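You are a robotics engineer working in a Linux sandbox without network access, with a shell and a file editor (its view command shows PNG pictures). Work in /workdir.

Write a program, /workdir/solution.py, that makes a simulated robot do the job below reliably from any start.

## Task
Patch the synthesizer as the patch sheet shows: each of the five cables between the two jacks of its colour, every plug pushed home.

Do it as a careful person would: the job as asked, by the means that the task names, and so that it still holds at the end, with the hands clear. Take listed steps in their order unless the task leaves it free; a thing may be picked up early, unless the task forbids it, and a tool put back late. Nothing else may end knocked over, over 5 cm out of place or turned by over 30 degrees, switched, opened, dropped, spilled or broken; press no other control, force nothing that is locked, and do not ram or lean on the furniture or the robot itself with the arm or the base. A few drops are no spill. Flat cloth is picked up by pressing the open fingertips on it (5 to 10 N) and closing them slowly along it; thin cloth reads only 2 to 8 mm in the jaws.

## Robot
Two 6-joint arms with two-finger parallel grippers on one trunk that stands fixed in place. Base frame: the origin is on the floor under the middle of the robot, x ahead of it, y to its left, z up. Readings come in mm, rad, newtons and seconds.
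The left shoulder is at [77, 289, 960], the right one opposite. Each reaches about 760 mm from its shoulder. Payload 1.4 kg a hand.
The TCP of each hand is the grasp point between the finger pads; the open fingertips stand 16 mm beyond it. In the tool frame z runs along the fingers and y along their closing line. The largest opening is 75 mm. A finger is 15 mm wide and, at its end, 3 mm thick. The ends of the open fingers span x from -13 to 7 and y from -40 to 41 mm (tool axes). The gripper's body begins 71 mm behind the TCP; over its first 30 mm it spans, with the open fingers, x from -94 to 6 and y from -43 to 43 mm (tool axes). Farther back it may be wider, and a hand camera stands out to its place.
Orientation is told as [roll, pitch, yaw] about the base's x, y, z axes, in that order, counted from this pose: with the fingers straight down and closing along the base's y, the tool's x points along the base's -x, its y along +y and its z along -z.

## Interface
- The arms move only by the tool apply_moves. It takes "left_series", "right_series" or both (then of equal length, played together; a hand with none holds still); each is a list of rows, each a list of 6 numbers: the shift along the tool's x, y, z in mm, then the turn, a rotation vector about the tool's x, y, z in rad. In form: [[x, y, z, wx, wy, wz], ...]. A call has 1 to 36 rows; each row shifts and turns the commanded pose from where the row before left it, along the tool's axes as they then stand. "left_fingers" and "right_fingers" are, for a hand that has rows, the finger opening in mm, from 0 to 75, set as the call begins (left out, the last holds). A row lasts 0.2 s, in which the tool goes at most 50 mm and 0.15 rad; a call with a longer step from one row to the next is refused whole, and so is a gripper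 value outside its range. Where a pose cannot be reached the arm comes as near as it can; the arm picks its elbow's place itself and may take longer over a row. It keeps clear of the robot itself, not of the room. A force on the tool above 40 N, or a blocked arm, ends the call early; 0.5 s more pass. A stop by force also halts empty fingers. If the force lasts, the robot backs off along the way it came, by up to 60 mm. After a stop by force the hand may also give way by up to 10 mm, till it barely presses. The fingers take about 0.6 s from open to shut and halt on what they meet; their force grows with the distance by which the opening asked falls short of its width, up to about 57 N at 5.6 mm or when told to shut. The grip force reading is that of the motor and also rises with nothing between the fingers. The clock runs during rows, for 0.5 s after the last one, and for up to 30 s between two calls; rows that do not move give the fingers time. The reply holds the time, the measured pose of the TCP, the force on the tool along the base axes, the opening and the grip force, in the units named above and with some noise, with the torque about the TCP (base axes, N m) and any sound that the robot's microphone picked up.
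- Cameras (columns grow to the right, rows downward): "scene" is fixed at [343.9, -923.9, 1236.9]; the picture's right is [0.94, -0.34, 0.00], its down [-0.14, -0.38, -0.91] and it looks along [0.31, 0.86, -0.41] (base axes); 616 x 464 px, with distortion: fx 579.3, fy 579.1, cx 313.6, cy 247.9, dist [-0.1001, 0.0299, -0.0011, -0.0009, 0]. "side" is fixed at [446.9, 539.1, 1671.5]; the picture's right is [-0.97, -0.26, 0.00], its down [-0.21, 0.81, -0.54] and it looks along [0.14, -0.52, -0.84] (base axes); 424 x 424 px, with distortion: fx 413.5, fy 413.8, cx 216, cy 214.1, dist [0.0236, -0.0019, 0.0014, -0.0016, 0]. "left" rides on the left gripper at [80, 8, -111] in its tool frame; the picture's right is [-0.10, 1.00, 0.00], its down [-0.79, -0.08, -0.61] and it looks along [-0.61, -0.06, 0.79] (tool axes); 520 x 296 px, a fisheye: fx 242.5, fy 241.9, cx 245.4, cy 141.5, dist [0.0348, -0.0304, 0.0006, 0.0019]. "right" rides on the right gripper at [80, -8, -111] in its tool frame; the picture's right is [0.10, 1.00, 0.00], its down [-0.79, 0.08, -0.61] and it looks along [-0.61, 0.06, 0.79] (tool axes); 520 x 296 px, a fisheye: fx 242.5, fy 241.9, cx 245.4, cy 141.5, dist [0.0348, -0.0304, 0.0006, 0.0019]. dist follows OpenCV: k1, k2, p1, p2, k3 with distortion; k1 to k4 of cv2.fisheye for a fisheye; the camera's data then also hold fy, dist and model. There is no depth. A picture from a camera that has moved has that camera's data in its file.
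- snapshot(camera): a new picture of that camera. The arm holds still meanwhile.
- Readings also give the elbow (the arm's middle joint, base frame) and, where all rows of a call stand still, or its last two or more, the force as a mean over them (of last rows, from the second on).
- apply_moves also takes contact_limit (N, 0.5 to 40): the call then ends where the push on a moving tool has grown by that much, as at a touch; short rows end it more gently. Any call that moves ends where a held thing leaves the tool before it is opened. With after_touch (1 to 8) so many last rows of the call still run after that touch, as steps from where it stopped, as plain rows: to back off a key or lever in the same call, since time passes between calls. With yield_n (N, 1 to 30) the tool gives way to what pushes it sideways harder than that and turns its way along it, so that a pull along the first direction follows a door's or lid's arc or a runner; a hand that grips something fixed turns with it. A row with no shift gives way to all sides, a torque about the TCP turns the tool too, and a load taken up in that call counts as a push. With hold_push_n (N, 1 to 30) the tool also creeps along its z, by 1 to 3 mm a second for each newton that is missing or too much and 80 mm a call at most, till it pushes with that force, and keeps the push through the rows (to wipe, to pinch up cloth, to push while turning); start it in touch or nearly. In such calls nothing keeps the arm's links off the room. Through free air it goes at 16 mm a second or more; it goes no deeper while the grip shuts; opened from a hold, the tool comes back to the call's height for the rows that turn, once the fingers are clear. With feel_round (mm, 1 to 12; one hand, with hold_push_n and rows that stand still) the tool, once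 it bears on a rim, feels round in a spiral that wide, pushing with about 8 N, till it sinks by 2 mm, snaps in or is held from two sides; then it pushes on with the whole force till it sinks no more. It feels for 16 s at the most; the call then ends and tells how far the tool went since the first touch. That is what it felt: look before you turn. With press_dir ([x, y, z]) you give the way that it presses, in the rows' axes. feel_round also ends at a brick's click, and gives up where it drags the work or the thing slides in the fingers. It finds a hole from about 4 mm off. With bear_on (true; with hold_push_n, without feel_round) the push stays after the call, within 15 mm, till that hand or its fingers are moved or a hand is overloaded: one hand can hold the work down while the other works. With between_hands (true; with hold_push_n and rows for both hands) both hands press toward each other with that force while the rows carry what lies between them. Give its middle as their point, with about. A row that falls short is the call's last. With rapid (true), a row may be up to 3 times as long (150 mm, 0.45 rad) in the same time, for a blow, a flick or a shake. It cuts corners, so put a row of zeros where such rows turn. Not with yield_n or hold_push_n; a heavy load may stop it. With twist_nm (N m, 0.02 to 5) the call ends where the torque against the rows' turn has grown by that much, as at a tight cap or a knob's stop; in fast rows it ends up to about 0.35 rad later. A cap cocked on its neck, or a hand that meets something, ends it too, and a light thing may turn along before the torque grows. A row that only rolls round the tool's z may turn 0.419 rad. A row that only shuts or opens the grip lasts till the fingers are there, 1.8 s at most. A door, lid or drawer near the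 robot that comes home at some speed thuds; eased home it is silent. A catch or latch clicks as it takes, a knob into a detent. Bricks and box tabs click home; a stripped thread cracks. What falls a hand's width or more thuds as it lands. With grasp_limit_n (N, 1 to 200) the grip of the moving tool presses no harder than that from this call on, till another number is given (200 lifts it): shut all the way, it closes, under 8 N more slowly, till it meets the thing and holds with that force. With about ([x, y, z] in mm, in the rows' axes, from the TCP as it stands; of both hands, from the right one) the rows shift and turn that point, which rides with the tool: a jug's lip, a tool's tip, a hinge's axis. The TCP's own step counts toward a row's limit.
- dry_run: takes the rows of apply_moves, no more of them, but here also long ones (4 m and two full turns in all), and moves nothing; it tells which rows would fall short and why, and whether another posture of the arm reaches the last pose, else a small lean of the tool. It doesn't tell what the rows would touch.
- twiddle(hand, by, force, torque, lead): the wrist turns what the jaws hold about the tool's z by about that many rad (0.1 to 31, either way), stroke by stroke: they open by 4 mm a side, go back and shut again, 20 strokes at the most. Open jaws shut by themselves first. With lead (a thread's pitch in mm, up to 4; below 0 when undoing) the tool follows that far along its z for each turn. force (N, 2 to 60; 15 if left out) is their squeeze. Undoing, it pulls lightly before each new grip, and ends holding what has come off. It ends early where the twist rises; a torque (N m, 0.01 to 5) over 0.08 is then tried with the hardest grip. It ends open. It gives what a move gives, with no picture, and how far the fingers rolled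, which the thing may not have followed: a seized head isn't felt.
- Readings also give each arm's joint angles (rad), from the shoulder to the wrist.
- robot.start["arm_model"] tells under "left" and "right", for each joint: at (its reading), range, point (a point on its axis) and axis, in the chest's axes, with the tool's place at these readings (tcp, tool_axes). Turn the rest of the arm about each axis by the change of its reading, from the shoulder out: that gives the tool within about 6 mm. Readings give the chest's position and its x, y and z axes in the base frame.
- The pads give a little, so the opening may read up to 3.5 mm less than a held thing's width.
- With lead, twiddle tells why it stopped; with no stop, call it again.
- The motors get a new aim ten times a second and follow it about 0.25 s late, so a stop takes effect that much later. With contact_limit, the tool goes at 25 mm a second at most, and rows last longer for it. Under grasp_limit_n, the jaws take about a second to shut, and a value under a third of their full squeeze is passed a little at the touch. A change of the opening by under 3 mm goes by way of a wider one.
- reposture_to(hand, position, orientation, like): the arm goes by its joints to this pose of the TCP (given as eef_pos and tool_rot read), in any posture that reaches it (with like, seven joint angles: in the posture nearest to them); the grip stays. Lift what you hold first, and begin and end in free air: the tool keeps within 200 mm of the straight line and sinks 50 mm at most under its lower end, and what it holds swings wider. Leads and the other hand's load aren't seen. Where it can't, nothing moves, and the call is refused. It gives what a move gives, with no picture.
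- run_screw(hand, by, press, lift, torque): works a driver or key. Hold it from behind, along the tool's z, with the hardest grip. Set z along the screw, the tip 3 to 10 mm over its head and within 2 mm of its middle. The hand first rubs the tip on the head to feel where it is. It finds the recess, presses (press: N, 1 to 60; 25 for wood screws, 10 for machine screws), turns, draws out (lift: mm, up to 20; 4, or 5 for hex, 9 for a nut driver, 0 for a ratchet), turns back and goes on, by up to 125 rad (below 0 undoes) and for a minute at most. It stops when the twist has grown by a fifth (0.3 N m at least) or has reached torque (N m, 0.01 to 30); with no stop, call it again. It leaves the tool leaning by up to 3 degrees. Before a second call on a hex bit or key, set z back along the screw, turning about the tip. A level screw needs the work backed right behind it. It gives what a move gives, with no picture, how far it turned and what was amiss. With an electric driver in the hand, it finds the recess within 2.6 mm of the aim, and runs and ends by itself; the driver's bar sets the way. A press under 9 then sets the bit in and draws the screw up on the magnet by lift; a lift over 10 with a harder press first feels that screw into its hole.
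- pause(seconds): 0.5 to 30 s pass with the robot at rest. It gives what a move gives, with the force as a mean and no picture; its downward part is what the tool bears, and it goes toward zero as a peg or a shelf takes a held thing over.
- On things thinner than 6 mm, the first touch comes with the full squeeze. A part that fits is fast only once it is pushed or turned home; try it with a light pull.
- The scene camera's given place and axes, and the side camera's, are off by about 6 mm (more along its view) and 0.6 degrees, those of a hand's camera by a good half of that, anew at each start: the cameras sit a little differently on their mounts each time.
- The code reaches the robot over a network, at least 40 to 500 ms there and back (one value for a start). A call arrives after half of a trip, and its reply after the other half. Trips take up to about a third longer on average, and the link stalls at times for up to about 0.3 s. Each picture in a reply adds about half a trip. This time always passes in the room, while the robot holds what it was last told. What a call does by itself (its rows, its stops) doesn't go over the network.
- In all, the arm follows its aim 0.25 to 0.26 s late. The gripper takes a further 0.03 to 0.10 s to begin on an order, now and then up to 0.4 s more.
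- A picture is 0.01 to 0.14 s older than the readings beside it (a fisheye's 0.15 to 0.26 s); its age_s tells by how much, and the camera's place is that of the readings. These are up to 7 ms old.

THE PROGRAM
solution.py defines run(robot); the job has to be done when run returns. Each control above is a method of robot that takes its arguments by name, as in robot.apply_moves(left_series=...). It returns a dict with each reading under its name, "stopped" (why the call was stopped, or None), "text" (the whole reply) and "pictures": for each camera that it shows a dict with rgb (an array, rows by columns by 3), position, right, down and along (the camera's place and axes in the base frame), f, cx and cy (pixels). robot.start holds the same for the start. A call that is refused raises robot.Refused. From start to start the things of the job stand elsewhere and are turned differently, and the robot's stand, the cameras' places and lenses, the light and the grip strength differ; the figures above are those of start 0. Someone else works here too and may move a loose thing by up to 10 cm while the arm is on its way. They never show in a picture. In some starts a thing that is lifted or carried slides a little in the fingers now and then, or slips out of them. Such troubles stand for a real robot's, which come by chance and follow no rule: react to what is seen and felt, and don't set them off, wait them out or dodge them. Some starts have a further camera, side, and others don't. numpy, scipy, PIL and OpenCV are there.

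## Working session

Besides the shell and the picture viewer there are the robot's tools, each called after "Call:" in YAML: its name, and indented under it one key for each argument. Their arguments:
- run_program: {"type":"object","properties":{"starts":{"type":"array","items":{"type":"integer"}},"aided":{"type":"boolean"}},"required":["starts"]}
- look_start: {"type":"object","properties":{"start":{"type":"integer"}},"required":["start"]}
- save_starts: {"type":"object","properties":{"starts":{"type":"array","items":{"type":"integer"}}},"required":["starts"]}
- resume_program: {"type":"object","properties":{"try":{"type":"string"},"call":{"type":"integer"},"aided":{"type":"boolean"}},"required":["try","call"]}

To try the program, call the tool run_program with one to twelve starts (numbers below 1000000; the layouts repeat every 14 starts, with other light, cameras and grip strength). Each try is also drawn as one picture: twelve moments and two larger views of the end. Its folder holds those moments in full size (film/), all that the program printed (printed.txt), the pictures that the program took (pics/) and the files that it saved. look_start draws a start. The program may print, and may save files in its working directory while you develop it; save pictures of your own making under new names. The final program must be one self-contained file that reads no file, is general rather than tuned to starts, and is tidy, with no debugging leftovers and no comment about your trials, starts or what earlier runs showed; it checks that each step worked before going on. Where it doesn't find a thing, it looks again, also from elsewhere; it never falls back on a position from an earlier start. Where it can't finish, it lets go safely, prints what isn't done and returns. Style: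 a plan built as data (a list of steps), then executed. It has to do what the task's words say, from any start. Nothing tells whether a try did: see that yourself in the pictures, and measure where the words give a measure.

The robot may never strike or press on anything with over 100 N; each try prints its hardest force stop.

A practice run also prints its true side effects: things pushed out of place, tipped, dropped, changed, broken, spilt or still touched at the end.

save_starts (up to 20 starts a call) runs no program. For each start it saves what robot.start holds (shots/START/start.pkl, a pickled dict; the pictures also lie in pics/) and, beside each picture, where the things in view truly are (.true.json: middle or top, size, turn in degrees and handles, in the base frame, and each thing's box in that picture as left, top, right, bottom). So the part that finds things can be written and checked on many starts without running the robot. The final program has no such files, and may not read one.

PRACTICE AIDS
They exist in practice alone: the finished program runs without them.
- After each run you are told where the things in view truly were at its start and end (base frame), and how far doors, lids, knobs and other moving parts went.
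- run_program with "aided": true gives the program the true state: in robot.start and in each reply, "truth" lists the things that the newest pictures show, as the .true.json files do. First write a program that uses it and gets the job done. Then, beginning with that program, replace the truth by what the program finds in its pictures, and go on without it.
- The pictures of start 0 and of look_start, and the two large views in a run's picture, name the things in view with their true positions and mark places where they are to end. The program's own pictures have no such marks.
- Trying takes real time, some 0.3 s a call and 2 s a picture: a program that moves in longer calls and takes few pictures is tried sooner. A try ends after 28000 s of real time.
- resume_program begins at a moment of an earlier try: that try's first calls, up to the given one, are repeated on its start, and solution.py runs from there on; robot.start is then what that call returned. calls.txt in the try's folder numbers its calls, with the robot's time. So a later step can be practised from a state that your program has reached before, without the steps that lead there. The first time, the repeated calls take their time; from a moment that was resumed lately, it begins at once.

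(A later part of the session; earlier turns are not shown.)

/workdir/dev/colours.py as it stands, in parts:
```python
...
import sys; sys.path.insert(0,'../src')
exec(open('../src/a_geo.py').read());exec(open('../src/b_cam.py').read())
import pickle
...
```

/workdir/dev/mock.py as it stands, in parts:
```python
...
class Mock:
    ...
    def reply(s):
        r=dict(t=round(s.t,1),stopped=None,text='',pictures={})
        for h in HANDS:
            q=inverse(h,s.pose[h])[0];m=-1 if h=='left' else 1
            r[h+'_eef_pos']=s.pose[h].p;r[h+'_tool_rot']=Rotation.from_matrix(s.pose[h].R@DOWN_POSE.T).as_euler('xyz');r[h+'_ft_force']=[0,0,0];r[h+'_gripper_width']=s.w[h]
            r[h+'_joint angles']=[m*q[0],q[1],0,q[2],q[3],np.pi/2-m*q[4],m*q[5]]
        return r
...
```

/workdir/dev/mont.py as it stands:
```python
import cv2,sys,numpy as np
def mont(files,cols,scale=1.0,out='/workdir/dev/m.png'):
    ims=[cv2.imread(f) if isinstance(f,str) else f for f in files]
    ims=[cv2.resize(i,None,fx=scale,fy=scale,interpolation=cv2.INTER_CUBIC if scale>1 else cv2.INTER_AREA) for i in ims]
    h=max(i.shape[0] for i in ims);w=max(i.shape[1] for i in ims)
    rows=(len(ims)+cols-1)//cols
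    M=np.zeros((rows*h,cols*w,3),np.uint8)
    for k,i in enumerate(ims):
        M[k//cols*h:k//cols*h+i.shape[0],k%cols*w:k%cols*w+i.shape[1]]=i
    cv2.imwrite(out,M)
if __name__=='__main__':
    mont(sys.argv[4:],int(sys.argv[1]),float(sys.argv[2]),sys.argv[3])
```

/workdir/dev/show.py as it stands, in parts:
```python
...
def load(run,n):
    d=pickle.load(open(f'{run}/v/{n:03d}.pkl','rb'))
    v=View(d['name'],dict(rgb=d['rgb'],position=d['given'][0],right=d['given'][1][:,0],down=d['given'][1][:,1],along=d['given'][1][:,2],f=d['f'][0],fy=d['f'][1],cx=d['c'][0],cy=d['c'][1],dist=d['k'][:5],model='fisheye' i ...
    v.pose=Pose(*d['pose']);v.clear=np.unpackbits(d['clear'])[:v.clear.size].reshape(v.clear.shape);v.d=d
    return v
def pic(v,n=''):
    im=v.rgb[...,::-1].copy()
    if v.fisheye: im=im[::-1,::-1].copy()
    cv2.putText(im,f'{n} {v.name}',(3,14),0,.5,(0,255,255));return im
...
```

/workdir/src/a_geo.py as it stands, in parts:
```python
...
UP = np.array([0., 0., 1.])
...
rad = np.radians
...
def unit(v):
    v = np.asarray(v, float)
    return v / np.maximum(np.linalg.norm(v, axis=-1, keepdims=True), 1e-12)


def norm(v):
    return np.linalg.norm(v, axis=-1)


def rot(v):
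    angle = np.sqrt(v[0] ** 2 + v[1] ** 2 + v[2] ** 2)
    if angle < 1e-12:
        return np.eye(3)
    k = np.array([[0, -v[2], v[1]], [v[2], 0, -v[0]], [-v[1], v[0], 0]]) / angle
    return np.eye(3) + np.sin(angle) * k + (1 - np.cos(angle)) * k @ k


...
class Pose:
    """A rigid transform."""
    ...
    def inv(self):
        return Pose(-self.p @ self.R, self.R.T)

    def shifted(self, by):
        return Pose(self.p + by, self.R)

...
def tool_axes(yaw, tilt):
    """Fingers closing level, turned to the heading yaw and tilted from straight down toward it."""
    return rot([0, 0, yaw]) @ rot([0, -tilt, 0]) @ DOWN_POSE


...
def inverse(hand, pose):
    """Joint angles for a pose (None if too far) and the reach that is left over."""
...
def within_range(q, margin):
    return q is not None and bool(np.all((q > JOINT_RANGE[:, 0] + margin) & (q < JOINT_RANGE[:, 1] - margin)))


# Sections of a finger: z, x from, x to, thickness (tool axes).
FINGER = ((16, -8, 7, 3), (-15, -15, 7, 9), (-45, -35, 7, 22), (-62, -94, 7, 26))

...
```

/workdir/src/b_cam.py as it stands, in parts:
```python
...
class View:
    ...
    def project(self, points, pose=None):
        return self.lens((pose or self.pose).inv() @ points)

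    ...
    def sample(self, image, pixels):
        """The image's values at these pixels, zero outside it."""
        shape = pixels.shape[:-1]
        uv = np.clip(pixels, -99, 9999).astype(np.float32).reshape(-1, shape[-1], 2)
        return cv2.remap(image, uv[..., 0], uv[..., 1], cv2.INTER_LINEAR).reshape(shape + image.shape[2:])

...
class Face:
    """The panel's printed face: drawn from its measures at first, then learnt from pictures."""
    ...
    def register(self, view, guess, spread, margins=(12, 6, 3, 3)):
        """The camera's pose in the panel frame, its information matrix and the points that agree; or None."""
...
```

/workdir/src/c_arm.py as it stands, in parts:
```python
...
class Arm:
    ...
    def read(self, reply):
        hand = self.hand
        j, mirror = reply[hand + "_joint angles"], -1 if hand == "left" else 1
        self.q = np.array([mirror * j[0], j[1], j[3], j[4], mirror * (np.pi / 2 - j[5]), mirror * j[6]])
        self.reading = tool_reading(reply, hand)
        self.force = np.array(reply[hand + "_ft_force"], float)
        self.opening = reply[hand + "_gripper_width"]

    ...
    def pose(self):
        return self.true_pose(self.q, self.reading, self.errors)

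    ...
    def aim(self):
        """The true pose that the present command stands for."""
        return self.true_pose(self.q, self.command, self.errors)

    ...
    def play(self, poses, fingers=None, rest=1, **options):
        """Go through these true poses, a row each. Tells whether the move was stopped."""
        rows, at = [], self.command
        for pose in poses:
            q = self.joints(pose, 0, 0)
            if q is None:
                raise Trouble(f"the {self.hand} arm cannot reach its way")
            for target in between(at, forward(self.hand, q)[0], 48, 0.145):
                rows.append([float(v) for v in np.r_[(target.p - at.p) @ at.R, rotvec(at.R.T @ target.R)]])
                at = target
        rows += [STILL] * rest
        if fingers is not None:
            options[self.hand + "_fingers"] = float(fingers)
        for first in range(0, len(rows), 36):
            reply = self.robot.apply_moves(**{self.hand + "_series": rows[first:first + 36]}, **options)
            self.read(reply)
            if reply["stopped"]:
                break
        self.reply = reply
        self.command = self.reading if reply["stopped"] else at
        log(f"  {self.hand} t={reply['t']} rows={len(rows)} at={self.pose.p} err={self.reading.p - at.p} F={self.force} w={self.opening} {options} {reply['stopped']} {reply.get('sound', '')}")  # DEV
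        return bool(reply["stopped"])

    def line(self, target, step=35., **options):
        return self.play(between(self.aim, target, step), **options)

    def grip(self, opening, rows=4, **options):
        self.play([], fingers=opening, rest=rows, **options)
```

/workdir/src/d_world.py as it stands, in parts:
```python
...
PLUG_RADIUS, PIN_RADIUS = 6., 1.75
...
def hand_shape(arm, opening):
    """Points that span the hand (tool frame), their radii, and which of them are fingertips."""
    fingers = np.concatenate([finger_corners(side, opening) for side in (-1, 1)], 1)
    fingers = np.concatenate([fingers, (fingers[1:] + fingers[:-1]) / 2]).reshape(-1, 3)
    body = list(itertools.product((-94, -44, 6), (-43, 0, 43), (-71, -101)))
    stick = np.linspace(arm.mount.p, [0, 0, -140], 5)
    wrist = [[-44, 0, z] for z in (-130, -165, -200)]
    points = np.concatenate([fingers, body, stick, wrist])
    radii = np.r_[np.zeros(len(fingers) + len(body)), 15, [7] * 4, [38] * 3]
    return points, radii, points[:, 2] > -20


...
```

```bash
cd /workdir/dev; cat build.py devhooks.py exp2.py show.py lib.py; wc -l mock.py
```

```text
import glob,sys,re
src=''.join(open(f).read() for f in sorted(glob.glob('/workdir/src/[a-y]_*.py')))
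if sys.argv[1]=='final':
    src+=open('/workdir/src/z_run.py').read()
    src=''.join(l for l in src.splitlines(True) if not l.rstrip().endswith('# DEV'))
else:
    src+=open('/workdir/dev/devhooks.py').read()+open(sys.argv[1]).read()
    src+='\n_run=run\ndef run(robot):\n    t0=time.process_time()\n    try: _run(Spy(robot))\n    finally: log("cpu",time.process_time()-t0)\n'
compile(src,'solution','exec')
open('/workdir/solution.py','w').write(src)
import pickle, time, os
np.set_printoptions(precision=1, suppress=True, linewidth=200)
_LOGF = open('log.txt', 'a')
def log(*a):
    print(*a, file=_LOGF, flush=True)
_N = [0]
_TRUTH = {}
def dump(view, bench):
    _N[0] += 1
    os.makedirs('v', exist_ok=True)
    d = dict(name=view.name, rgb=view.rgb, f=view.f, c=view.c, k=view.k, fisheye=view.fisheye, pose=(view.pose.p, view.pose.R), given=(view.given.p, view.given.R), clear=np.packbits(view.clear),
             panel=bench.panel and (bench.panel.p, bench.panel.R), seated=dict(bench.seated), truth=_TRUTH.get('last'),
             arms={h: dict(q=a.q, reading=(a.reading.p, a.reading.R), errors=a.errors, opening=a.opening, pose=(a.pose.p, a.pose.R), camera=(a.camera.p, a.camera.R)) for h, a in bench.arms.items()})
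    pickle.dump(d, open(f'v/{_N[0]:03d}.pkl', 'wb'))
    if bench.face.learnt and not bench.seated: pickle.dump(bench.face.__dict__, open('v/face.pkl', 'wb'))
    log(f'[pic {_N[0]} {view.name}]')
class Spy:
    def __init__(s, robot): s.r = robot; s.start = robot.start; s.Refused = robot.Refused; s.n = 0
    def __getattr__(s, k):
        f = getattr(s.r, k)
        def g(**kw):
            r = f(**kw); s.n += 1
            if k == 'snapshot': _TRUTH['last'] = r.get('truth')
            extra = [l for l in r.get('text', '').split('\n') if not any(l.startswith(x) for x in ('t:', 'left_', 'right_', 'chest', 'taken', 'left joints', 'right joints'))]
            if extra: log('   TEXT', extra)
            return r
        return g
def truths(name):
    return [t for t in _TRUTH['last'] if t['name']==name]
def true_plug(bench,colour,near):
    c=[]
    for cam in('side','scene'):
        bench.picture(cam);c+=truths(colour+' patch plug')
        c.sort(key=lambda t:norm(np.array(t['centre'])-near))
        if c and norm(np.array(c[0]['centre'])-near)<30: break
    log('TRUE',c[:2]);return c[0]
def run(robot):
    b=Bench(robot);b.find_panel();log(b.panel.p)
    L,R=b.arms['left'],b.arms['right']
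    b.park(L);b.calibrate(R);b.park(R);b.calibrate(L);b.settle_frames()
    true_panel=np.array([526,-5,794.]);off=b.panel.p-true_panel;log('off',off)
    c=np.array([478,213,750.])+off
    A=tool_axes(0,rad(-10))
    g=Pose(c-A[:,2]*10.5,A)
    b.travel(L,g.shifted(40*UP),fingers=28);b.look(L)
    L.line(g.shifted(-4*UP),step=5,contact_limit=6)
    b.look(L)
    L.grip(0,5);b.look(L)
    L.line(L.aim.shifted(40*UP),rest=2);b.look(L)
    true_plug(b,'yellow',L.pose.p)
    A=tool_axes(0,rad(80));J=b.panel@jack_place(('OUT',0))
    h=Pose(J+UP*(29+20)-A[:,2]*10.5,A)
    b.travel(L,h,load=[30,0,16]);b.look(L)
    true_plug(b,'yellow',L.pose.p);b.picture('scene')
    b.travel(R,Pose(J+[-20,-130,70],tool_axes(rad(40),rad(35))));b.look(R)
    log('jack',J,'tool',L.pose.p,L.pose.R)

    J0=np.array([526,115,794.])
    def tip():
        t=true_plug(b,'yellow',L.pose.p-off);return t
    for k in range(3):
        t=tip();e=J0+[0,0,24+(8,4,4)[k]]-t['centre']
        L.line(L.aim.shifted(e),rest=2)
    tip();b.look(L);b.look(R)
    for k in range(6):
        L.line(L.aim.shifted(-4*UP),step=2,rest=2);tip()
        if L.force[2]>25: break
    b.look(L);b.look(R)
    L.grip(26);tip();b.look(R)
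    L.line(L.aim@Pose([0,0,-40]));tip();b.look(R);b.picture('scene')
from lib import *
import os
def lastrun(st=None):
    return sorted(glob.glob('/workdir/runs/*'+(f'_start{st}' if st is not None else '')),key=os.path.getmtime)[-1]
def load(run,n):
    d=pickle.load(open(f'{run}/v/{n:03d}.pkl','rb'))
    v=View(d['name'],dict(rgb=d['rgb'],position=d['given'][0],right=d['given'][1][:,0],down=d['given'][1][:,1],along=d['given'][1][:,2],f=d['f'][0],fy=d['f'][1],cx=d['c'][0],cy=d['c'][1],dist=d['k'][:5],model='fisheye' if d['fisheye'] else 'radial'))
    v.pose=Pose(*d['pose']);v.clear=np.unpackbits(d['clear'])[:v.clear.size].reshape(v.clear.shape);v.d=d
    return v
def pic(v,n=''):
    im=v.rgb[...,::-1].copy()
    if v.fisheye: im=im[::-1,::-1].copy()
    cv2.putText(im,f'{n} {v.name}',(3,14),0,.5,(0,255,255));return im
if __name__=='__main__':
    run=sys.argv[1] if sys.argv[1].startswith('/') else (lastrun() if sys.argv[1]=='-' else sorted(glob.glob('/workdir/runs/'+sys.argv[1]+'*'))[-1])
    mont([pic(load(run,int(n)),n) for n in sys.argv[4:]],int(sys.argv[2]),float(sys.argv[3]))
import glob,pickle,time,sys,json
for _f in sorted(glob.glob('/workdir/src/[a-y]_*.py')): exec(compile(open(_f).read(),_f,'exec'))
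from mont import mont
np.set_printoptions(precision=2,suppress=True,linewidth=170)
def toolpose(s,h): return Pose(s[h+'_eef_pos'],Rotation.from_euler('xyz',s[h+'_tool_rot']).as_matrix()@DOWN_POSE)
41 mock.py
```

```bash
cd /workdir/dev; sed -n '/pic 14/,$p' ../runs/007_start0/log.txt | cut -c1-330; python3 show.py 007 2 1.5 20 21 24 28 
```

```text
[pic 14 side]
TRUE [{'name': 'yellow patch plug', 'centre': [474.0, 212.0, 785.0], 'size': [12.0, 12.0, 48.0], 'yaw': -89.0, 'tilt': 90, 'foot_top_z': [778.0, 791.0]}, {'name': 'yellow patch plug', 'centre': [473.0, 257.0, 750.0], 'size': [12.0, 12.0, 48.0], 'yaw': -90.0, 'tilt': 90, 'foot_top_z': [743.0, 757.0]}]
  left t=53.8 rows=21 at=[516.2 110.7 845.7] err=[-0.4  0.3 -0.6] F=[-1.1  1.1  2. ] w=10.6 {} None 
[pic 15 left]
look left None
[pic 16 side]
TRUE [{'name': 'yellow patch plug', 'centre': [527.0, 117.0, 842.0], 'size': [12.0, 12.0, 48.0], 'yaw': -90.0, 'tilt': 1, 'foot_top_z': [818.0, 866.0]}, {'name': 'yellow patch plug', 'centre': [469.0, 259.0, 752.0], 'size': [12.0, 12.0, 48.0], 'yaw': -142.0, 'tilt': 73, 'foot_top_z': [737.0, 767.0]}]
[pic 17 scene]
  right t=57.9 rows=16 at=[505.  -20.6 867. ] err=[-1.9 -1.1  1.5] F=[-3.2 -2.1 -0.1] w=11.9 {} None 
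[pic 18 right]
look right (33, array([-1.1, -1.1,  0.4, -0.3,  0.2,  0. ]))
jack [526.9 110.4 795.5] tool [516.2 110.7 845.7] [[-0.2  0.   1. ]
 [ 0.   1.  -0. ]
 [-1.   0.  -0.2]]
[pic 19 side]
TRUE [{'name': 'yellow patch plug', 'centre': [527.0, 117.0, 842.0], 'size': [12.0, 12.0, 48.0], 'yaw': -90.0, 'tilt': 1, 'foot_top_z': [818.0, 866.0]}, {'name': 'yellow patch plug', 'centre': [469.0, 259.0, 752.0], 'size': [12.0, 12.0, 48.0], 'yaw': -142.0, 'tilt': 73, 'foot_top_z': [737.0, 767.0]}]
  left t=59.7 rows=3 at=[515.8 108.3 829.8] err=[ 0.2 -0.1 -0.4] F=[-0.9  0.2  0.8] w=10.6 {} None 
[pic 20 side]
TRUE [{'name': 'yellow patch plug', 'centre': [527.0, 115.0, 826.0], 'size': [12.0, 12.0, 48.0], 'yaw': -90.0, 'tilt': 1, 'foot_top_z': [802.0, 850.0]}, {'name': 'yellow patch plug', 'centre': [469.0, 259.0, 752.0], 'size': [12.0, 12.0, 48.0], 'yaw': -140.0, 'tilt': 73, 'foot_top_z': [737.0, 767.0]}]
  left t=60.9 rows=3 at=[514.9 107.2 826. ] err=[ 0.4 -1.2 -0.3] F=[-0.8  0.4  0.7] w=10.6 {} None 
[pic 21 side]
TRUE [{'name': 'yellow patch plug', 'centre': [526.0, 114.0, 822.0], 'size': [12.0, 12.0, 48.0], 'yaw': -90.0, 'tilt': 1, 'foot_top_z': [798.0, 846.0]}, {'name': 'yellow patch plug', 'centre': [469.0, 259.0, 752.0], 'size': [12.0, 12.0, 48.0], 'yaw': -140.0, 'tilt': 73, 'foot_top_z': [737.0, 767.0]}]
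  left t=62.2 rows=3 at=[515.2 108.4 825.8] err=[ 0.7 -1.  -0.4] F=[ 1.1 -0.1  0.8] w=10.6 {} None 
[pic 22 side]
TRUE [{'name': 'yellow patch plug', 'centre': [526.0, 114.0, 822.0], 'size': [12.0, 12.0, 48.0], 'yaw': -90.0, 'tilt': 1, 'foot_top_z': [798.0, 846.0]}, {'name': 'yellow patch plug', 'centre': [469.0, 259.0, 752.0], 'size': [12.0, 12.0, 48.0], 'yaw': -140.0, 'tilt': 73, 'foot_top_z': [737.0, 767.0]}]
[pic 23 left]
look left None
[pic 24 right]
look right (28, array([-0.3, -0.7,  0.4, -0.2,  0.1,  0. ]))
  left t=64.3 rows=4 at=[514.9 108.9 823.2] err=[ 0.4 -0.6  1. ] F=[-0.1  0.3  0.4] w=10.6 {} None 
[pic 25 side]
TRUE [{'name': 'yellow patch plug', 'centre': [526.0, 114.0, 819.0], 'size': [12.0, 12.0, 48.0], 'yaw': -90.0, 'tilt': 1, 'foot_top_z': [795.0, 843.0]}, {'name': 'yellow patch plug', 'centre': [469.0, 259.0, 752.0], 'size': [12.0, 12.0, 48.0], 'yaw': -140.0, 'tilt': 73, 'foot_top_z': [737.0, 767.0]}]
  left t=65.8 rows=4 at=[515.4 109.5 822. ] err=[0.9 0.  3.8] F=[-0.5  0.6  2.9] w=10.6 {} None 
[pic 26 side]
TRUE [{'name': 'yellow patch plug', 'centre': [526.0, 114.0, 819.0], 'size': [12.0, 12.0, 48.0], 'yaw': -90.0, 'tilt': 1, 'foot_top_z': [794.0, 843.0]}, {'name': 'yellow patch plug', 'centre': [469.0, 259.0, 752.0], 'size': [12.0, 12.0, 48.0], 'yaw': -141.0, 'tilt': 73, 'foot_top_z': [737.0, 767.0]}]
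  left t=67.2 rows=4 at=[515.7 109.7 819.1] err=[1.2 0.2 5. ] F=[-3.3  1.2  4.1] w=10.6 {} None 
[pic 27 side]
TRUE [{'name': 'yellow patch plug', 'centre': [526.0, 115.0, 816.0], 'size': [12.0, 12.0, 48.0], 'yaw': -90.0, 'tilt': 1, 'foot_top_z': [792.0, 840.0]}, {'name': 'yellow patch plug', 'centre': [472.0, 258.0, 750.0], 'size': [12.0, 12.0, 48.0], 'yaw': -118.0, 'tilt': 90, 'foot_top_z': [742.0, 758.0]}]
  left t=68.7 rows=4 at=[516.1 110.3 815.7] err=[1.6 0.8 5.5] F=[-6.1  2.5  9.9] w=10.6 {} None 
[pic 28 side]
TRUE [{'name': 'yellow patch plug', 'centre': [526.0, 115.0, 813.0], 'size': [12.0, 12.0, 48.0], 'yaw': -90.0, 'tilt': 1, 'foot_top_z': [789.0, 837.0]}, {'name': 'yellow patch plug', 'centre': [472.0, 258.0, 750.0], 'size': [12.0, 12.0, 48.0], 'yaw': -118.0, 'tilt': 90, 'foot_top_z': [742.0, 758.0]}]
  left t=70.1 rows=4 at=[516.  110.6 814.6] err=[1.5 1.  8.5] F=[-13.8   2.7  27.9] w=10.6 {} None 
[pic 29 side]
TRUE [{'name': 'yellow patch plug', 'centre': [526.0, 115.0, 813.0], 'size': [12.0, 12.0, 48.0], 'yaw': -90.0, 'tilt': 1, 'foot_top_z': [789.0, 837.0]}, {'name': 'yellow patch plug', 'centre': [472.0, 258.0, 750.0], 'size': [12.0, 12.0, 48.0], 'yaw': -118.0, 'tilt': 90, 'foot_top_z': [742.0, 758.0]}]
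[pic 30 left]
look left None
[pic 31 right]
look right (25, array([-0.4, -0.5,  0.4, -0.1,  0. ,  0. ]))
  left t=73.7 rows=4 at=[515.8 110.1 817.2] err=[ 1.3  0.5 11.2] F=[-1.8  0.5  1.6] w=26.5 {'left_fingers': 26.0} None 
[pic 32 side]
TRUE [{'name': 'yellow patch plug', 'centre': [527.0, 116.0, 813.0], 'size': [12.0, 12.0, 48.0], 'yaw': -89.0, 'tilt': 4, 'foot_top_z': [789.0, 838.0]}, {'name': 'yellow patch plug', 'centre': [472.0, 259.0, 750.0], 'size': [12.0, 12.0, 48.0], 'yaw': -118.0, 'tilt': 90, 'foot_top_z': [742.0, 758.0]}]
[pic 33 right]
look right (24, array([ 0.1, -0.3,  0.1, -0.1,  0. ,  0. ]))
  left t=75.5 rows=3 at=[474.5 110.6 810.3] err=[-0.6  1.  -2.7] F=[ 0.3 -0.2 -1. ] w=26.5 {} None 
[pic 34 side]
[pic 35 scene]
TRUE [{'name': 'yellow patch plug', 'centre': [527.0, 116.0, 813.0], 'size': [12.0, 12.0, 48.0], 'yaw': -89.0, 'tilt': 4, 'foot_top_z': [789.0, 838.0]}, {'name': 'yellow patch plug', 'centre': [527.0, 116.0, 813.0], 'size': [12.0, 12.0, 48.0], 'yaw': -89.0, 'tilt': 4, 'foot_top_z': [789.0, 838.0]}]
[pic 36 right]
look right (27, array([ 0.3, -0.2, -0.1, -0.1,  0. ,  0. ]))
[pic 37 scene]
cpu 13.717031684999998
```

View /workdir/dev/m.png

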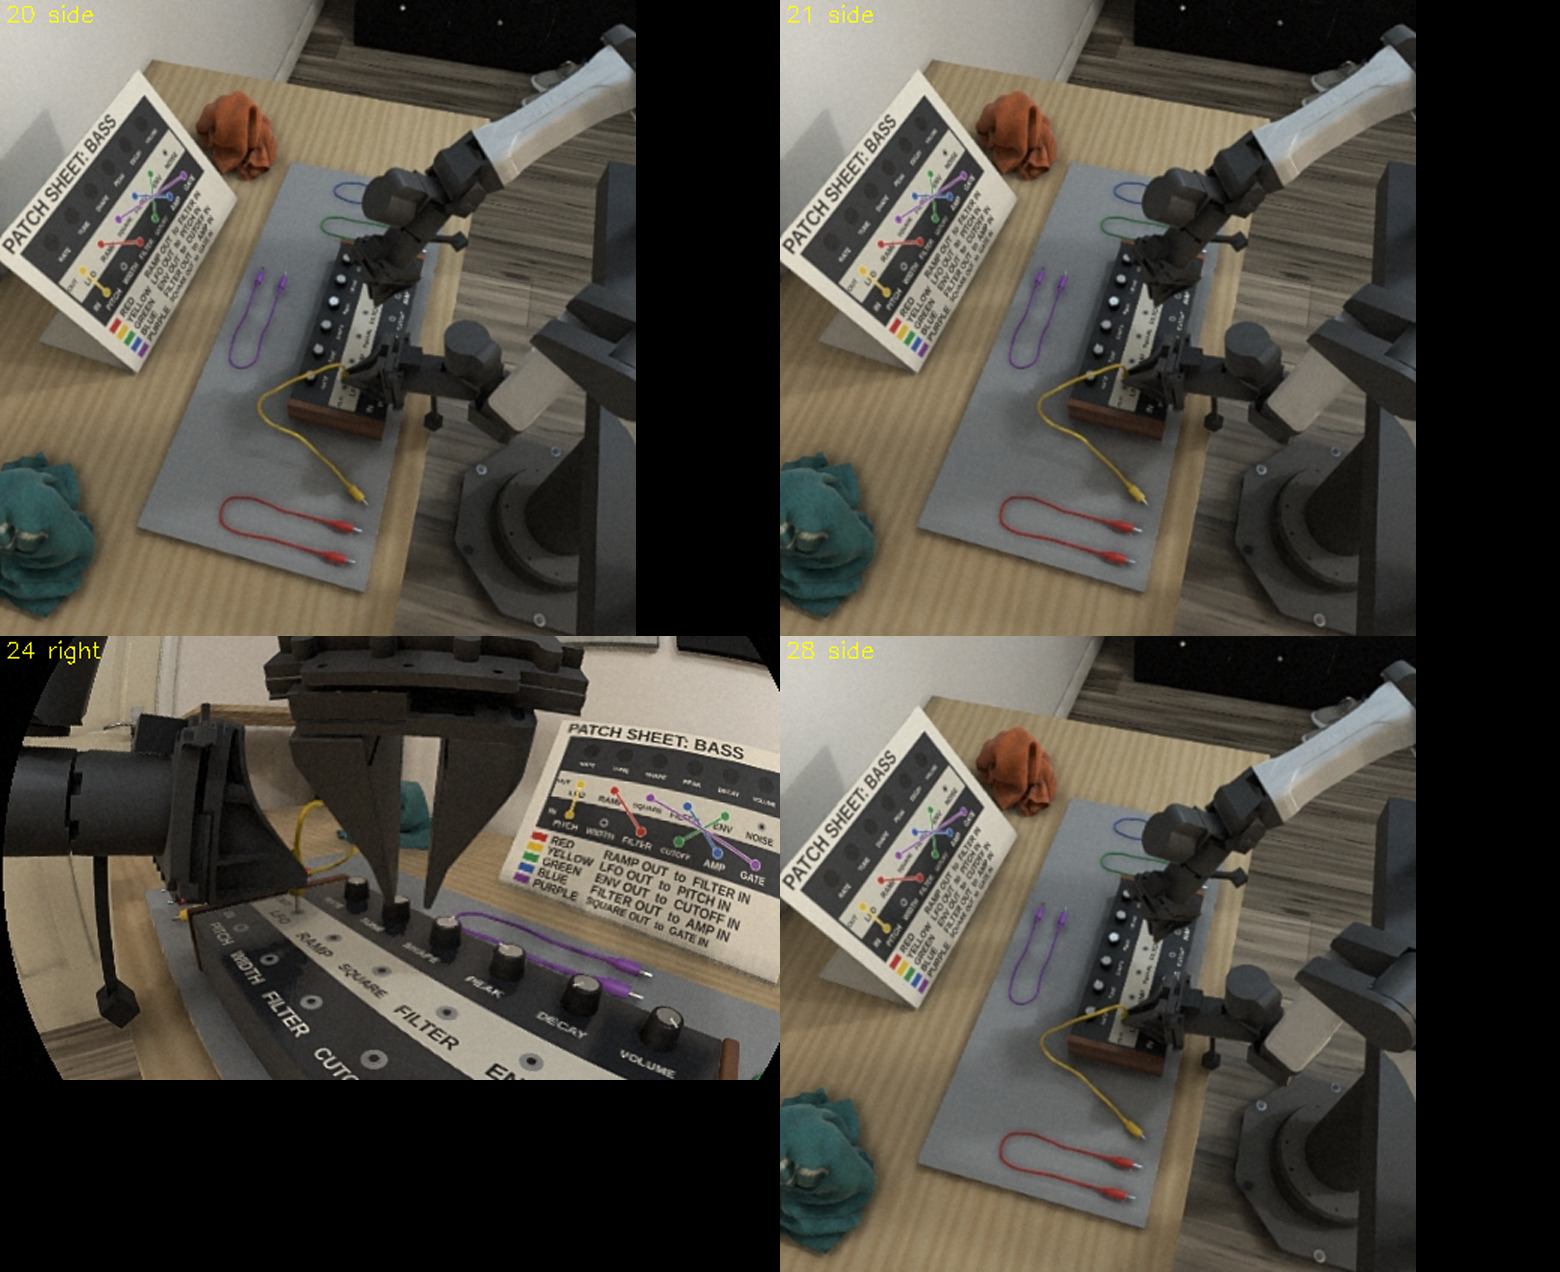

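```bash
cd /workdir/dev; cat > /tmp/z.py <<'E'
import sys; sys.path.insert(0,'/workdir/dev')
from show import *
run='/workdir/runs/007_start0'
ims=[]
for n in (24,31,33,36):
    im=pic(load(run,n),n)[90:270,40:280]
    ims.append(cv2.resize(np.clip(im*1.6,0,255).astype(np.uint8),None,fx=3.2,fy=3.2,interpolation=cv2.INTER_CUBIC))
mont(ims,2,1)
E
python3 /tmp/z.py
```

```text
(no output)
```

View /workdir/dev/m.png

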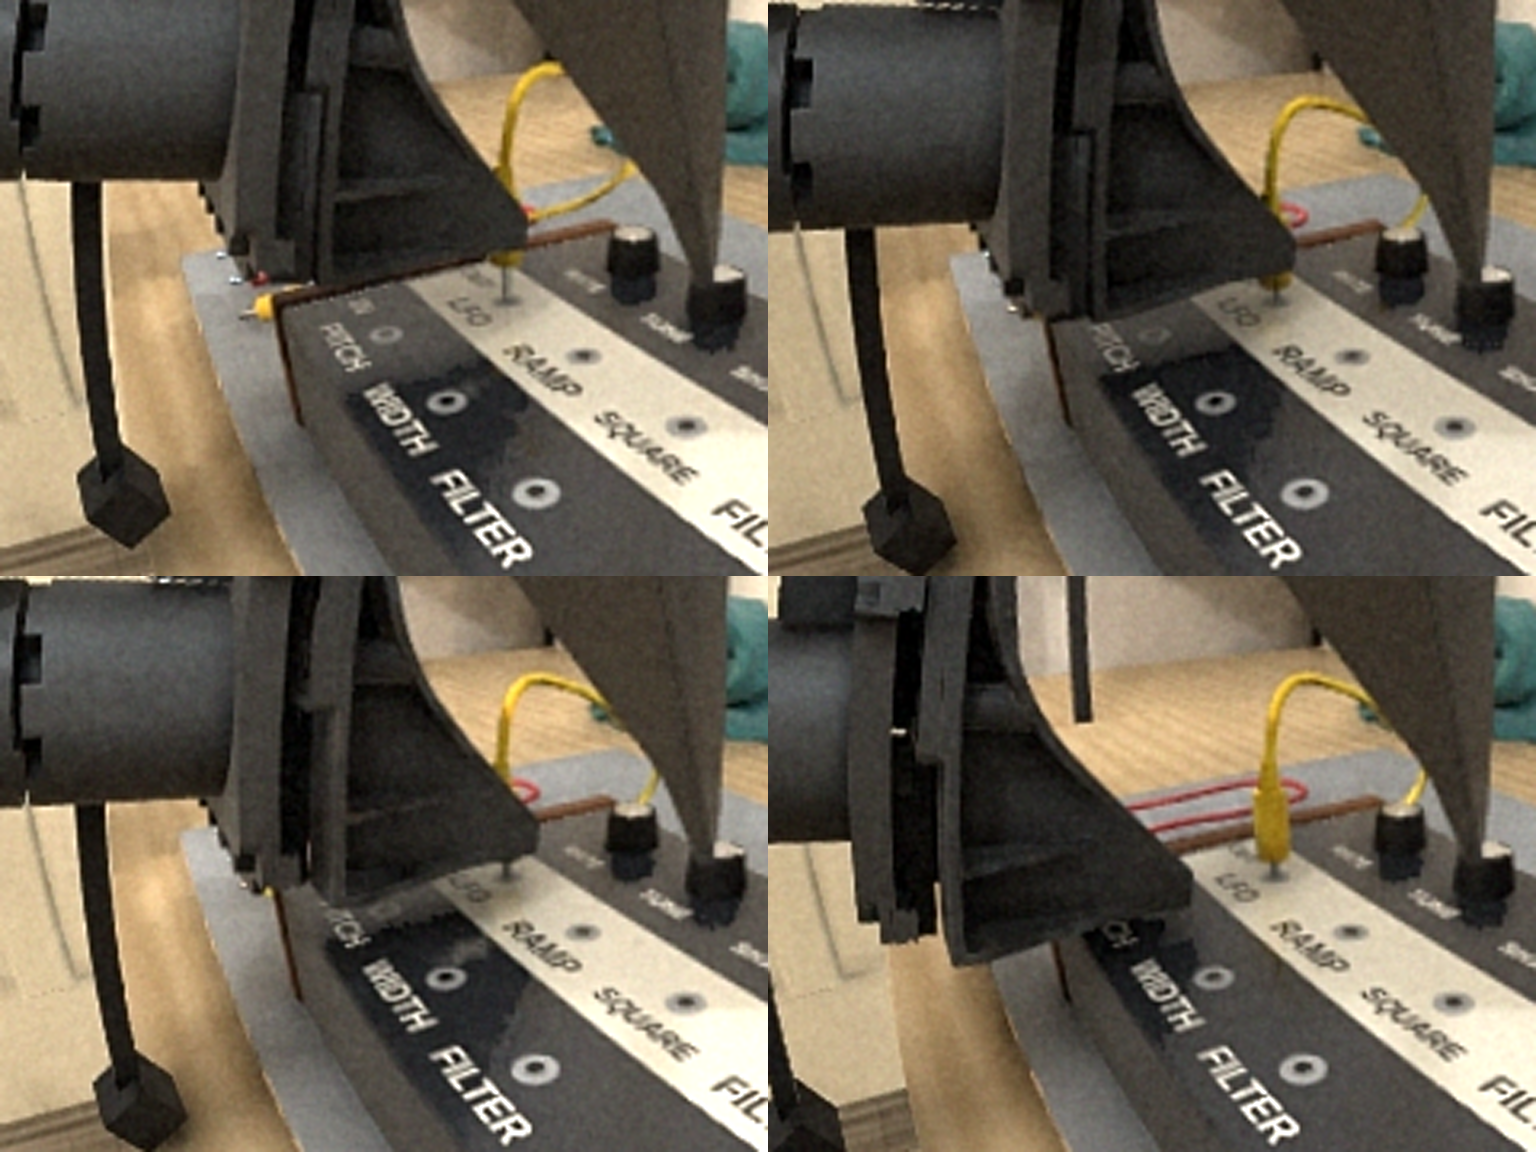

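```bash
cd /workdir/dev; cat mock.py; cat > /tmp/f.py <<'E'
import sys; sys.path.insert(0,'/workdir/dev')
from lib import *
def ok(hand,pose,spare=8,m=.08):
    q,l=inverse(hand,pose)
    return q is not None and l>spare and within_range(q,m) and q[2]>.35
for hand,p in (('left',(473,213)),('left',(473,168)),('left',(473,352)),('left',(473,70)),('right',(473,-223)),('right',(473,-362)),('right',(473,-500)),('left',(440,213)),('left',(520,213))):
    out=[]
    for yaw in range(-120,121,15):
        best=None
        for t in range(40,-45,-5):
            A=tool_axes(rad(yaw),rad(t))
            if ok(hand,Pose(np.r_[p,750]-A[:,2]*10.5,A)) and ok(hand,Pose(np.r_[p,775]-A[:,2]*10.5,A)): best=t
        out.append(f'{yaw}:{best}')
    print(hand,p,' '.join(out))
E
python3 /tmp/f.py
python3 - <<'E'
import json,glob
for s in range(14):
    T={}
    for f in glob.glob(f'/workdir/shots/{s}/pics/*.true.json')+glob.glob(f'/workdir/shots/{s}/*.true.json'):
        d=json.load(open(f))
        for t in (d if isinstance(d,list) else d.get('things',[])):
            T[(t['name'],tuple(t.get('centre',t.get('top',[]))))]=t
    print(s,[ (k[1],t.get('yaw')) for k,t in T.items() if 'synth' in k[0]], sorted(set(k[0] for k in T)) if s==0 else '')
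E
```

```text
from lib import *
import os
os.makedirs('/tmp/mock',exist_ok=True);os.chdir('/tmp/mock')
if os.path.exists('log.txt'): os.remove('log.txt')
import lib
exec(open('/workdir/dev/devhooks.py').read(),lib.__dict__)
from lib import *
from lib import _TRUTH
class Mock:
    Refused=RuntimeError
    def __init__(s,st):
        s.start=pickle.load(open(f'/workdir/shots/{st}/start.pkl','rb'));s.t=0
        s.pose={h:toolpose(s.start,h) for h in HANDS};s.w={h:75. for h in HANDS}
        s.mount={h:s.pose[h].inv()@View(h,s.start['pictures'][h]).given for h in HANDS}
        for c in('side','scene','left','right'):
            for t in json.load(open(f'/workdir/shots/{st}/pics/000_{c}.true.json'))['things']:
                if 'synth' in t['name']: s.panel=Pose(np.array(t['centre'])+[0,0,17],rot([0,0,rad(t['yaw']+90)]))@Pose([-2,0,0])
        s.tex=cv2.imread('/workdir/dev/face0.png')[::-1,::-1].copy()
    def reply(s):
        r=dict(t=round(s.t,1),stopped=None,text='',pictures={})
        for h in HANDS:
            q=inverse(h,s.pose[h])[0];m=-1 if h=='left' else 1
            r[h+'_eef_pos']=s.pose[h].p;r[h+'_tool_rot']=Rotation.from_matrix(s.pose[h].R@DOWN_POSE.T).as_euler('xyz');r[h+'_ft_force']=[0,0,0];r[h+'_gripper_width']=s.w[h]
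            r[h+'_joint angles']=[m*q[0],q[1],0,q[2],q[3],np.pi/2-m*q[4],m*q[5]]
        return r
    def apply_moves(s,**k):
        for h in HANDS:
            for row in k.get(h+'_series',[]):
                assert norm(row[:3])<=50 and norm(row[3:])<=.15
                s.pose[h]=s.pose[h]@Pose(row[:3],rot(row[3:]));s.t+=.2
            if h+'_fingers' in k: s.w[h]=k[h+'_fingers']
        s.t+=.5
        return s.reply()
    def snapshot(s,camera):
        d=dict(s.start['pictures'][camera])
        if camera in HANDS:
            c=s.pose[camera]@s.mount[camera];d.update(position=c.p,right=c.R[:,0],down=c.R[:,1],along=c.R[:,2])
            v=View(camera,d);uv=np.stack(np.meshgrid(np.arange(1040),np.arange(592)),-1)/2-.25
            P=(s.panel.inv()@v.on_level(uv,s.panel.p[2])).astype(np.float32)
            d['rgb']=cv2.resize(cv2.remap(s.tex,(P[...,1]-FACE_Y[0])*2-.5,(P[...,0]-FACE_X[0])*2-.5,cv2.INTER_LINEAR,borderValue=(90,90,90)),(520,296),interpolation=cv2.INTER_AREA)
        return dict(pictures={camera:d},text='')
left (473, 213) -120:-40 -105:-40 -90:-40 -75:-30 -60:-20 -45:-15 -30:-10 -15:-10 0:-10 15:-15 30:-15 45:-25 60:-35 75:-40 90:-40 105:-40 120:None
left (473, 168) -120:-40 -105:-40 -90:-35 -75:-20 -60:-15 -45:-10 -30:-10 -15:-10 0:-10 15:-10 30:-15 45:-25 60:-40 75:-40 90:-40 105:-40 120:None
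left (473, 352) -120:-40 -105:-40 -90:-40 -75:-40 -60:-35 -45:-20 -30:-15 -15:-15 0:-10 15:-10 30:-15 45:-15 60:-25 75:-35 90:-40 105:-40 120:-40
left (473, 70) -120:-40 -105:-20 -90:-10 -75:-5 -60:0 -45:0 -30:0 -15:0 0:0 15:-5 30:-10 45:-20 60:-40 75:-40 90:-40 105:None 120:None
right (473, -223) -120:None -105:-40 -90:-40 -75:-40 -60:-35 -45:-25 -30:-15 -15:-15 0:-10 15:-10 30:-10 45:-15 60:-20 75:-30 90:-40 105:-40 120:-40
right (473, -362) -120:-40 -105:-40 -90:-40 -75:-30 -60:-20 -45:-15 -30:-15 -15:-10 0:-10 15:-15 30:-15 45:-25 60:-35 75:-40 90:-40 105:-40 120:None
right (473, -500) -120:-40 -105:-35 -90:-15 -75:-10 -60:-5 -45:-5 -30:-5 -15:-5 0:-5 15:-5 30:-10 45:-25 60:-40 75:-40 90:-40 105:None 120:None
left (440, 213) -120:-40 -105:-40 -90:-40 -75:-35 -60:-25 -45:-20 -30:-20 -15:-15 0:-15 15:-20 30:-25 45:-30 60:-40 75:-40 90:-40 105:-40 120:None
left (520, 213) -120:-40 -105:-40 -90:-30 -75:-15 -60:-5 -45:-5 -30:0 -15:0 0:0 15:0 30:-5 45:-10 60:-20 75:-40 90:-40 105:-40 120:None
0 [((528.0, -5.0, 777.0), -90.0)] ['blue patch cable', 'blue patch plug', 'desk synthesizer', 'green patch cable', 'green patch plug', 'purple patch cable', 'purple patch plug', 'red patch cable', 'red patch plug', 'yellow patch cable', 'yellow patch plug']
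1 [] 
2 [((525.0, -50.0, 777.0), -90.0)] 
3 [((522.0, -44.0, 777.0), -90.0)] 
4 [((523.0, -48.0, 777.0), -89.0)] 
5 [((524.0, -48.0, 777.0), -89.0)] 
6 [((530.0, -87.0, 777.0), -89.0)] 
7 [((525.0, -50.0, 777.0), -90.0)] 
8 [((465.0, 99.0, 777.0), -134.0)] 
9 [((528.0, -48.0, 777.0), -89.0)] 
10 [((528.0, 56.0, 777.0), -87.0)] 
11 [((525.0, -150.0, 777.0), -90.0)] 
12 [((468.0, -93.0, 777.0), -45.0)] 
13 [((525.0, -50.0, 777.0), -90.0)] 
```

```bash
cd /workdir/dev; cat > /tmp/z.py <<'E'
import sys; sys.path.insert(0,'/workdir/dev')
from show import *
run='/workdir/runs/007_start0'
face=Face();face.__dict__.update(pickle.load(open(run+'/v/face.pkl','rb')))
ims=[]
for n in (18,36):
    v=load(run,n);P=Pose(*v.d['panel'])
    v.pose=P@face.register(v,P.inv()@v.pose,(3,.02))[0]
    a=v.d['arms']['left'];T=Pose(*a['pose']);y=-a['opening']/2-3
    # rectify onto the plane y=const in the left tool frame
    res=.25
    z,x=np.meshgrid(np.arange(-190,40,res),np.arange(-110,100,res))
    pts=T@np.stack([x,np.full_like(x,y),z],-1)
    im=v.sample(v.rgb,v.project(pts))[...,::-1]
    im=(255*(im/255.)**.5).astype(np.uint8).copy()
    for zz in range(-180,40,20):
        cv2.line(im,(int((zz+190)/res),0),(int((zz+190)/res),999),(0,255,0) if zz else (0,0,255),1);cv2.putText(im,str(zz),(int((zz+190)/res)+2,12),0,.45,(0,255,255))
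    for xx in range(-100,100,20):
        cv2.line(im,(0,int((xx+110)/res)),(999,int((xx+110)/res)),(0,255,0) if xx else (0,0,255),1);cv2.putText(im,str(xx),(2,int((xx+110)/res)-2),0,.45,(0,255,255))
    ims.append(im)
mont(ims,2,1)
E
python3 /tmp/z.py; grep -n "left t=" ../runs/007_start0/log.txt | sed -n 5,14p | cut -c1-250
```

```text
27:  left t=36.6 rows=9 at=[524.8 165.3 928.4] err=[1.4 1.1 0.4] F=[ 1.1 -0.3  0.5] w=12.2 {'left_fingers': 12.0} None 
34:  left t=40.5 rows=12 at=[480.4 208.4 803.5] err=[ 1.1 -0.   1.7] F=[ 0.7  0.  -0.1] w=28.2 {'left_fingers': 28.0} None 
37:  left t=43.6 rows=10 at=[479.8 208.5 760.8] err=[0.6 0.  2.9] F=[-2.8 -0.6  3.6] w=28.2 {'contact_limit': 6} None 
40:  left t=46.4 rows=5 at=[480.3 207.9 760.9] err=[ 0.6 -0.4  2.9] F=[ 0.3 -0.8  3.7] w=10.6 {'left_fingers': 0.0} None 
43:  left t=48.3 rows=4 at=[481.5 207.7 796.6] err=[ 1.5 -0.6 -1.4] F=[ 0.  -0.9 -1.2] w=10.6 {} None 
48:  left t=53.8 rows=21 at=[516.2 110.7 845.7] err=[-0.4  0.3 -0.6] F=[-1.1  1.1  2. ] w=10.6 {} None 
62:  left t=59.7 rows=3 at=[515.8 108.3 829.8] err=[ 0.2 -0.1 -0.4] F=[-0.9  0.2  0.8] w=10.6 {} None 
65:  left t=60.9 rows=3 at=[514.9 107.2 826. ] err=[ 0.4 -1.2 -0.3] F=[-0.8  0.4  0.7] w=10.6 {} None 
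68:  left t=62.2 rows=3 at=[515.2 108.4 825.8] err=[ 0.7 -1.  -0.4] F=[ 1.1 -0.1  0.8] w=10.6 {} None 
75:  left t=64.3 rows=4 at=[514.9 108.9 823.2] err=[ 0.4 -0.6  1. ] F=[-0.1  0.3  0.4] w=10.6 {} None 
```

View /workdir/dev/m.png

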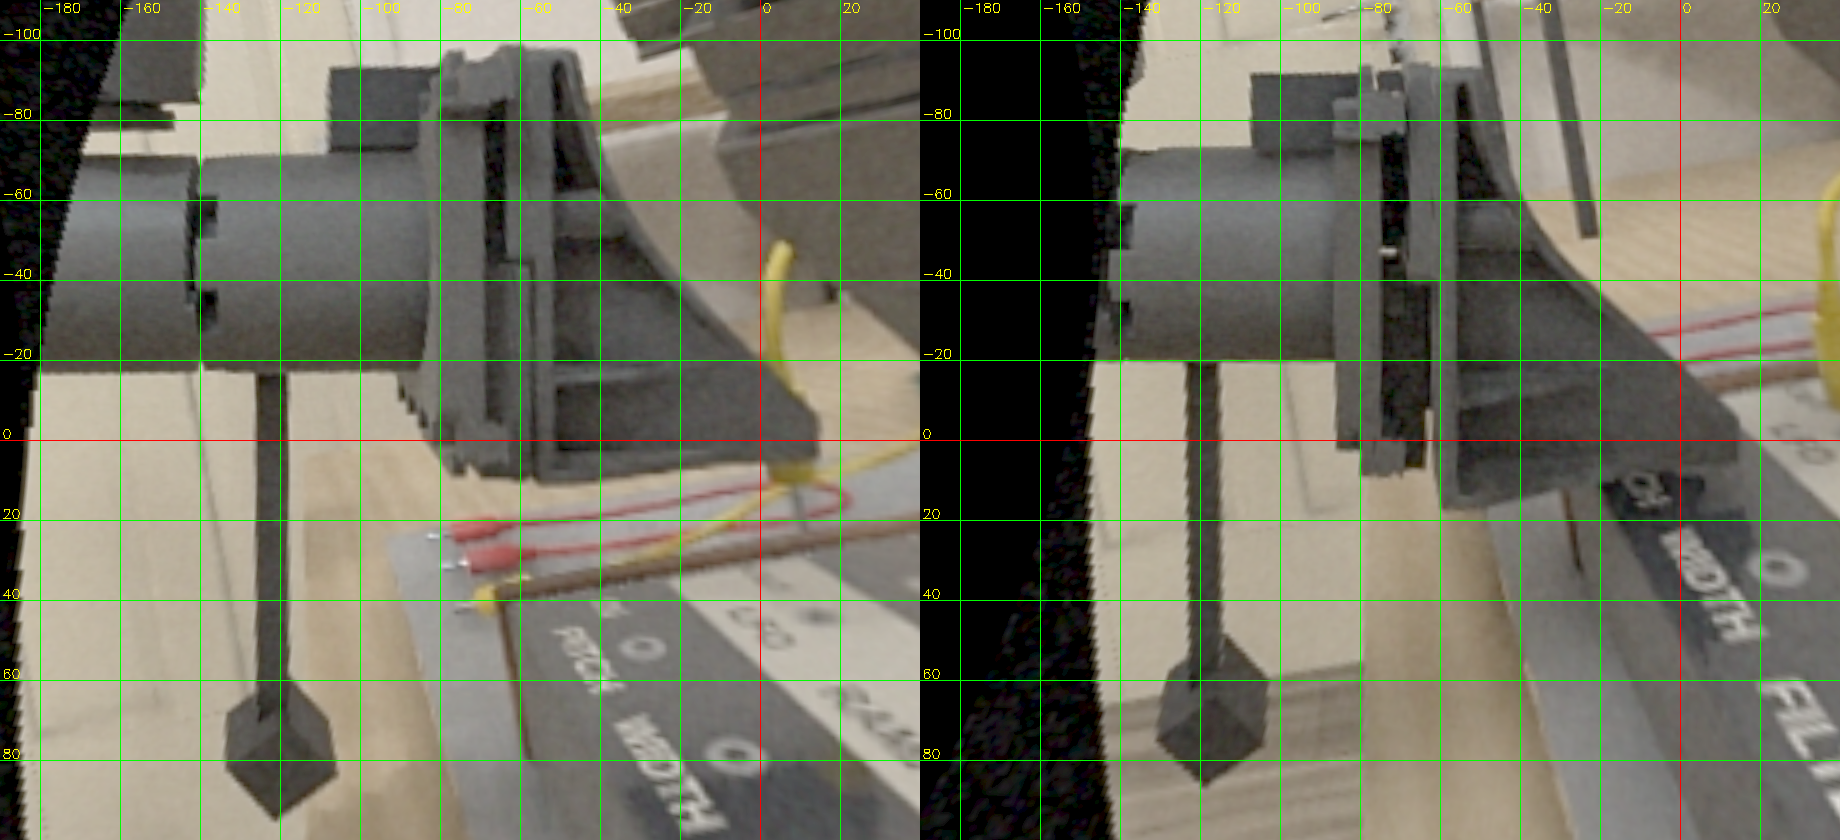

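```bash
cd /workdir; python3 - <<'E'
import re
p='src/a_geo.py';s=open(p).read()
s=s.replace("FINGER = ((16, -8, 7, 3), (-15, -15, 7, 9), (-45, -35, 7, 22), (-62, -94, 7, 26))","FINGER = ((16, -5, 6, 3), (-25, -43, 7, 14), (-52, -72, 7, 26), (-54, -94, 7, 28), (-70, -94, 7, 28))")
open(p,'w').write(s)
p='src/c_arm.py';s=open(p).read()
s=s.replace('''        self.command = self.reading if reply["stopped"] else at
''','''        self.command = self.reading if reply["stopped"] or "hold_push_n" in options else at
''')
s=s.replace('''    def grip(self''','''    def settle(self, target, tolerance=0.6):
        """Go to a pose nearby and make up for what the soft joints leave undone."""
        self.line(target, rest=2)
        for _ in range(2):
            error = target.p - self.pose.p
            if norm(error) < tolerance:
                break
            self.line(self.aim.shifted(error * min(.8, 6 / norm(error))), rest=2)

    def grip(self''')
open(p,'w').write(s)
p='src/d_world.py';s=open(p).read()
s=s.replace('''    stick = np.linspace(arm.mount.p, [0, 0, -140], 5)
    wrist = [[-44, 0, z] for z in (-130, -165, -200)]
    points = np.concatenate([fingers, body, stick, wrist])
    radii = np.r_[np.zeros(len(fingers) + len(body)), 15, [7] * 4, [38] * 3]
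    return points, radii, points[:, 2] > -20''','''    stick = np.linspace([80, arm.mount.p[1], -121], [0, 0, -121], 5)
    wrist = [[-44, 0, z] for z in (-130, -165, -200)]
    points = np.concatenate([fingers, body, stick, wrist])
    radii = np.r_[np.zeros(len(fingers) + len(body)), 15, [6] * 4, 30, 34, 38]
    return points, radii, points[:, 2] > -30''')
open(p,'w').write(s)
E
cat > src/f_plan.py <<'E'

# ---------------------------------------------------------------- grasps
# A plug's pose has its origin at the pin's tip and its z axis toward the cable. In a grasp its y axis is the
# closing line, and lean is the angle from the pin to the fingers (above 0 with the camera on the pin's side).

FINGERS_FROM = 22.
STEEP, FLATTEST = rad(61), rad(75)


def plug_pose(tip, back, roll=0.):
    """With no roll, the y axis is level and the x axis points down."""
    across = unit(np.cross(UP, back)) if abs(back[2]) < .999 else np.array([0., 1., 0.])
    across = rot(np.asarray(back) * roll) @ across
    return Pose(tip, np.array([np.cross(across, back), across, back]).T)


def in_hand(lean, bite=PLUG_RADIUS, start=FINGERS_FROM):
    """A plug's pose in the tool frame when the fingertips reach past its axis by bite."""
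    axes = rot([0, np.pi + lean, 0])
    corners = np.array([[FINGER[0][1], 0, FINGER[0][0]], [FINGER[0][2], 0, FINGER[0][0]]]) @ axes
    side = np.sign(lean) * axes[2, 0] / max(abs(axes[2, 0]), 1e-9) * np.sign(lean)
    deepest = (side * corners[:, 0]).max()
    return Pose(axes @ [side * (deepest - bite), 0, corners[:, 2].min() - start], axes)
E
cat > /tmp/t.py <<'E'
import sys; sys.path.insert(0,'/workdir/dev')
from lib import *
for a in (60,80,110,-50):
    h=in_hand(rad(a));print(a,h.p,h.R[:,2],h.R[:,0],h@[0,0,29])
P=plug_pose([449,213,750],[1,0,0]);print(P.R);T=P@in_hand(rad(80)).inv();print(T.p,T.R,tool_axes(0,rad(-10)))
E
python3 /tmp/t.py
```

```text
60 [25.3   0.   26.57] [-0.87  0.   -0.5 ] [-0.5   0.    0.87] [ 0.19  0.   12.07]
80 [28.38  0.   15.79] [-0.98  0.   -0.17] [-0.17  0.    0.98] [-0.18  0.   10.76]
110 [24.62  0.    2.84] [-0.94  0.    0.34] [0.34 0.   0.94] [-2.63  0.   12.76]
-50 [-21.16   0.    30.96] [ 0.77  0.   -0.64] [-0.64  0.   -0.77] [ 1.05  0.   12.32]
[[ 0.  0.  1.]
 [ 0.  1.  0.]
 [-1.  0.  0.]]
[479.69 213.   760.63] [[-0.98  0.   -0.17]
 [ 0.    1.    0.  ]
 [ 0.17  0.   -0.98]] [[-0.98  0.   -0.17]
 [ 0.    1.    0.  ]
 [ 0.17  0.   -0.98]]
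```

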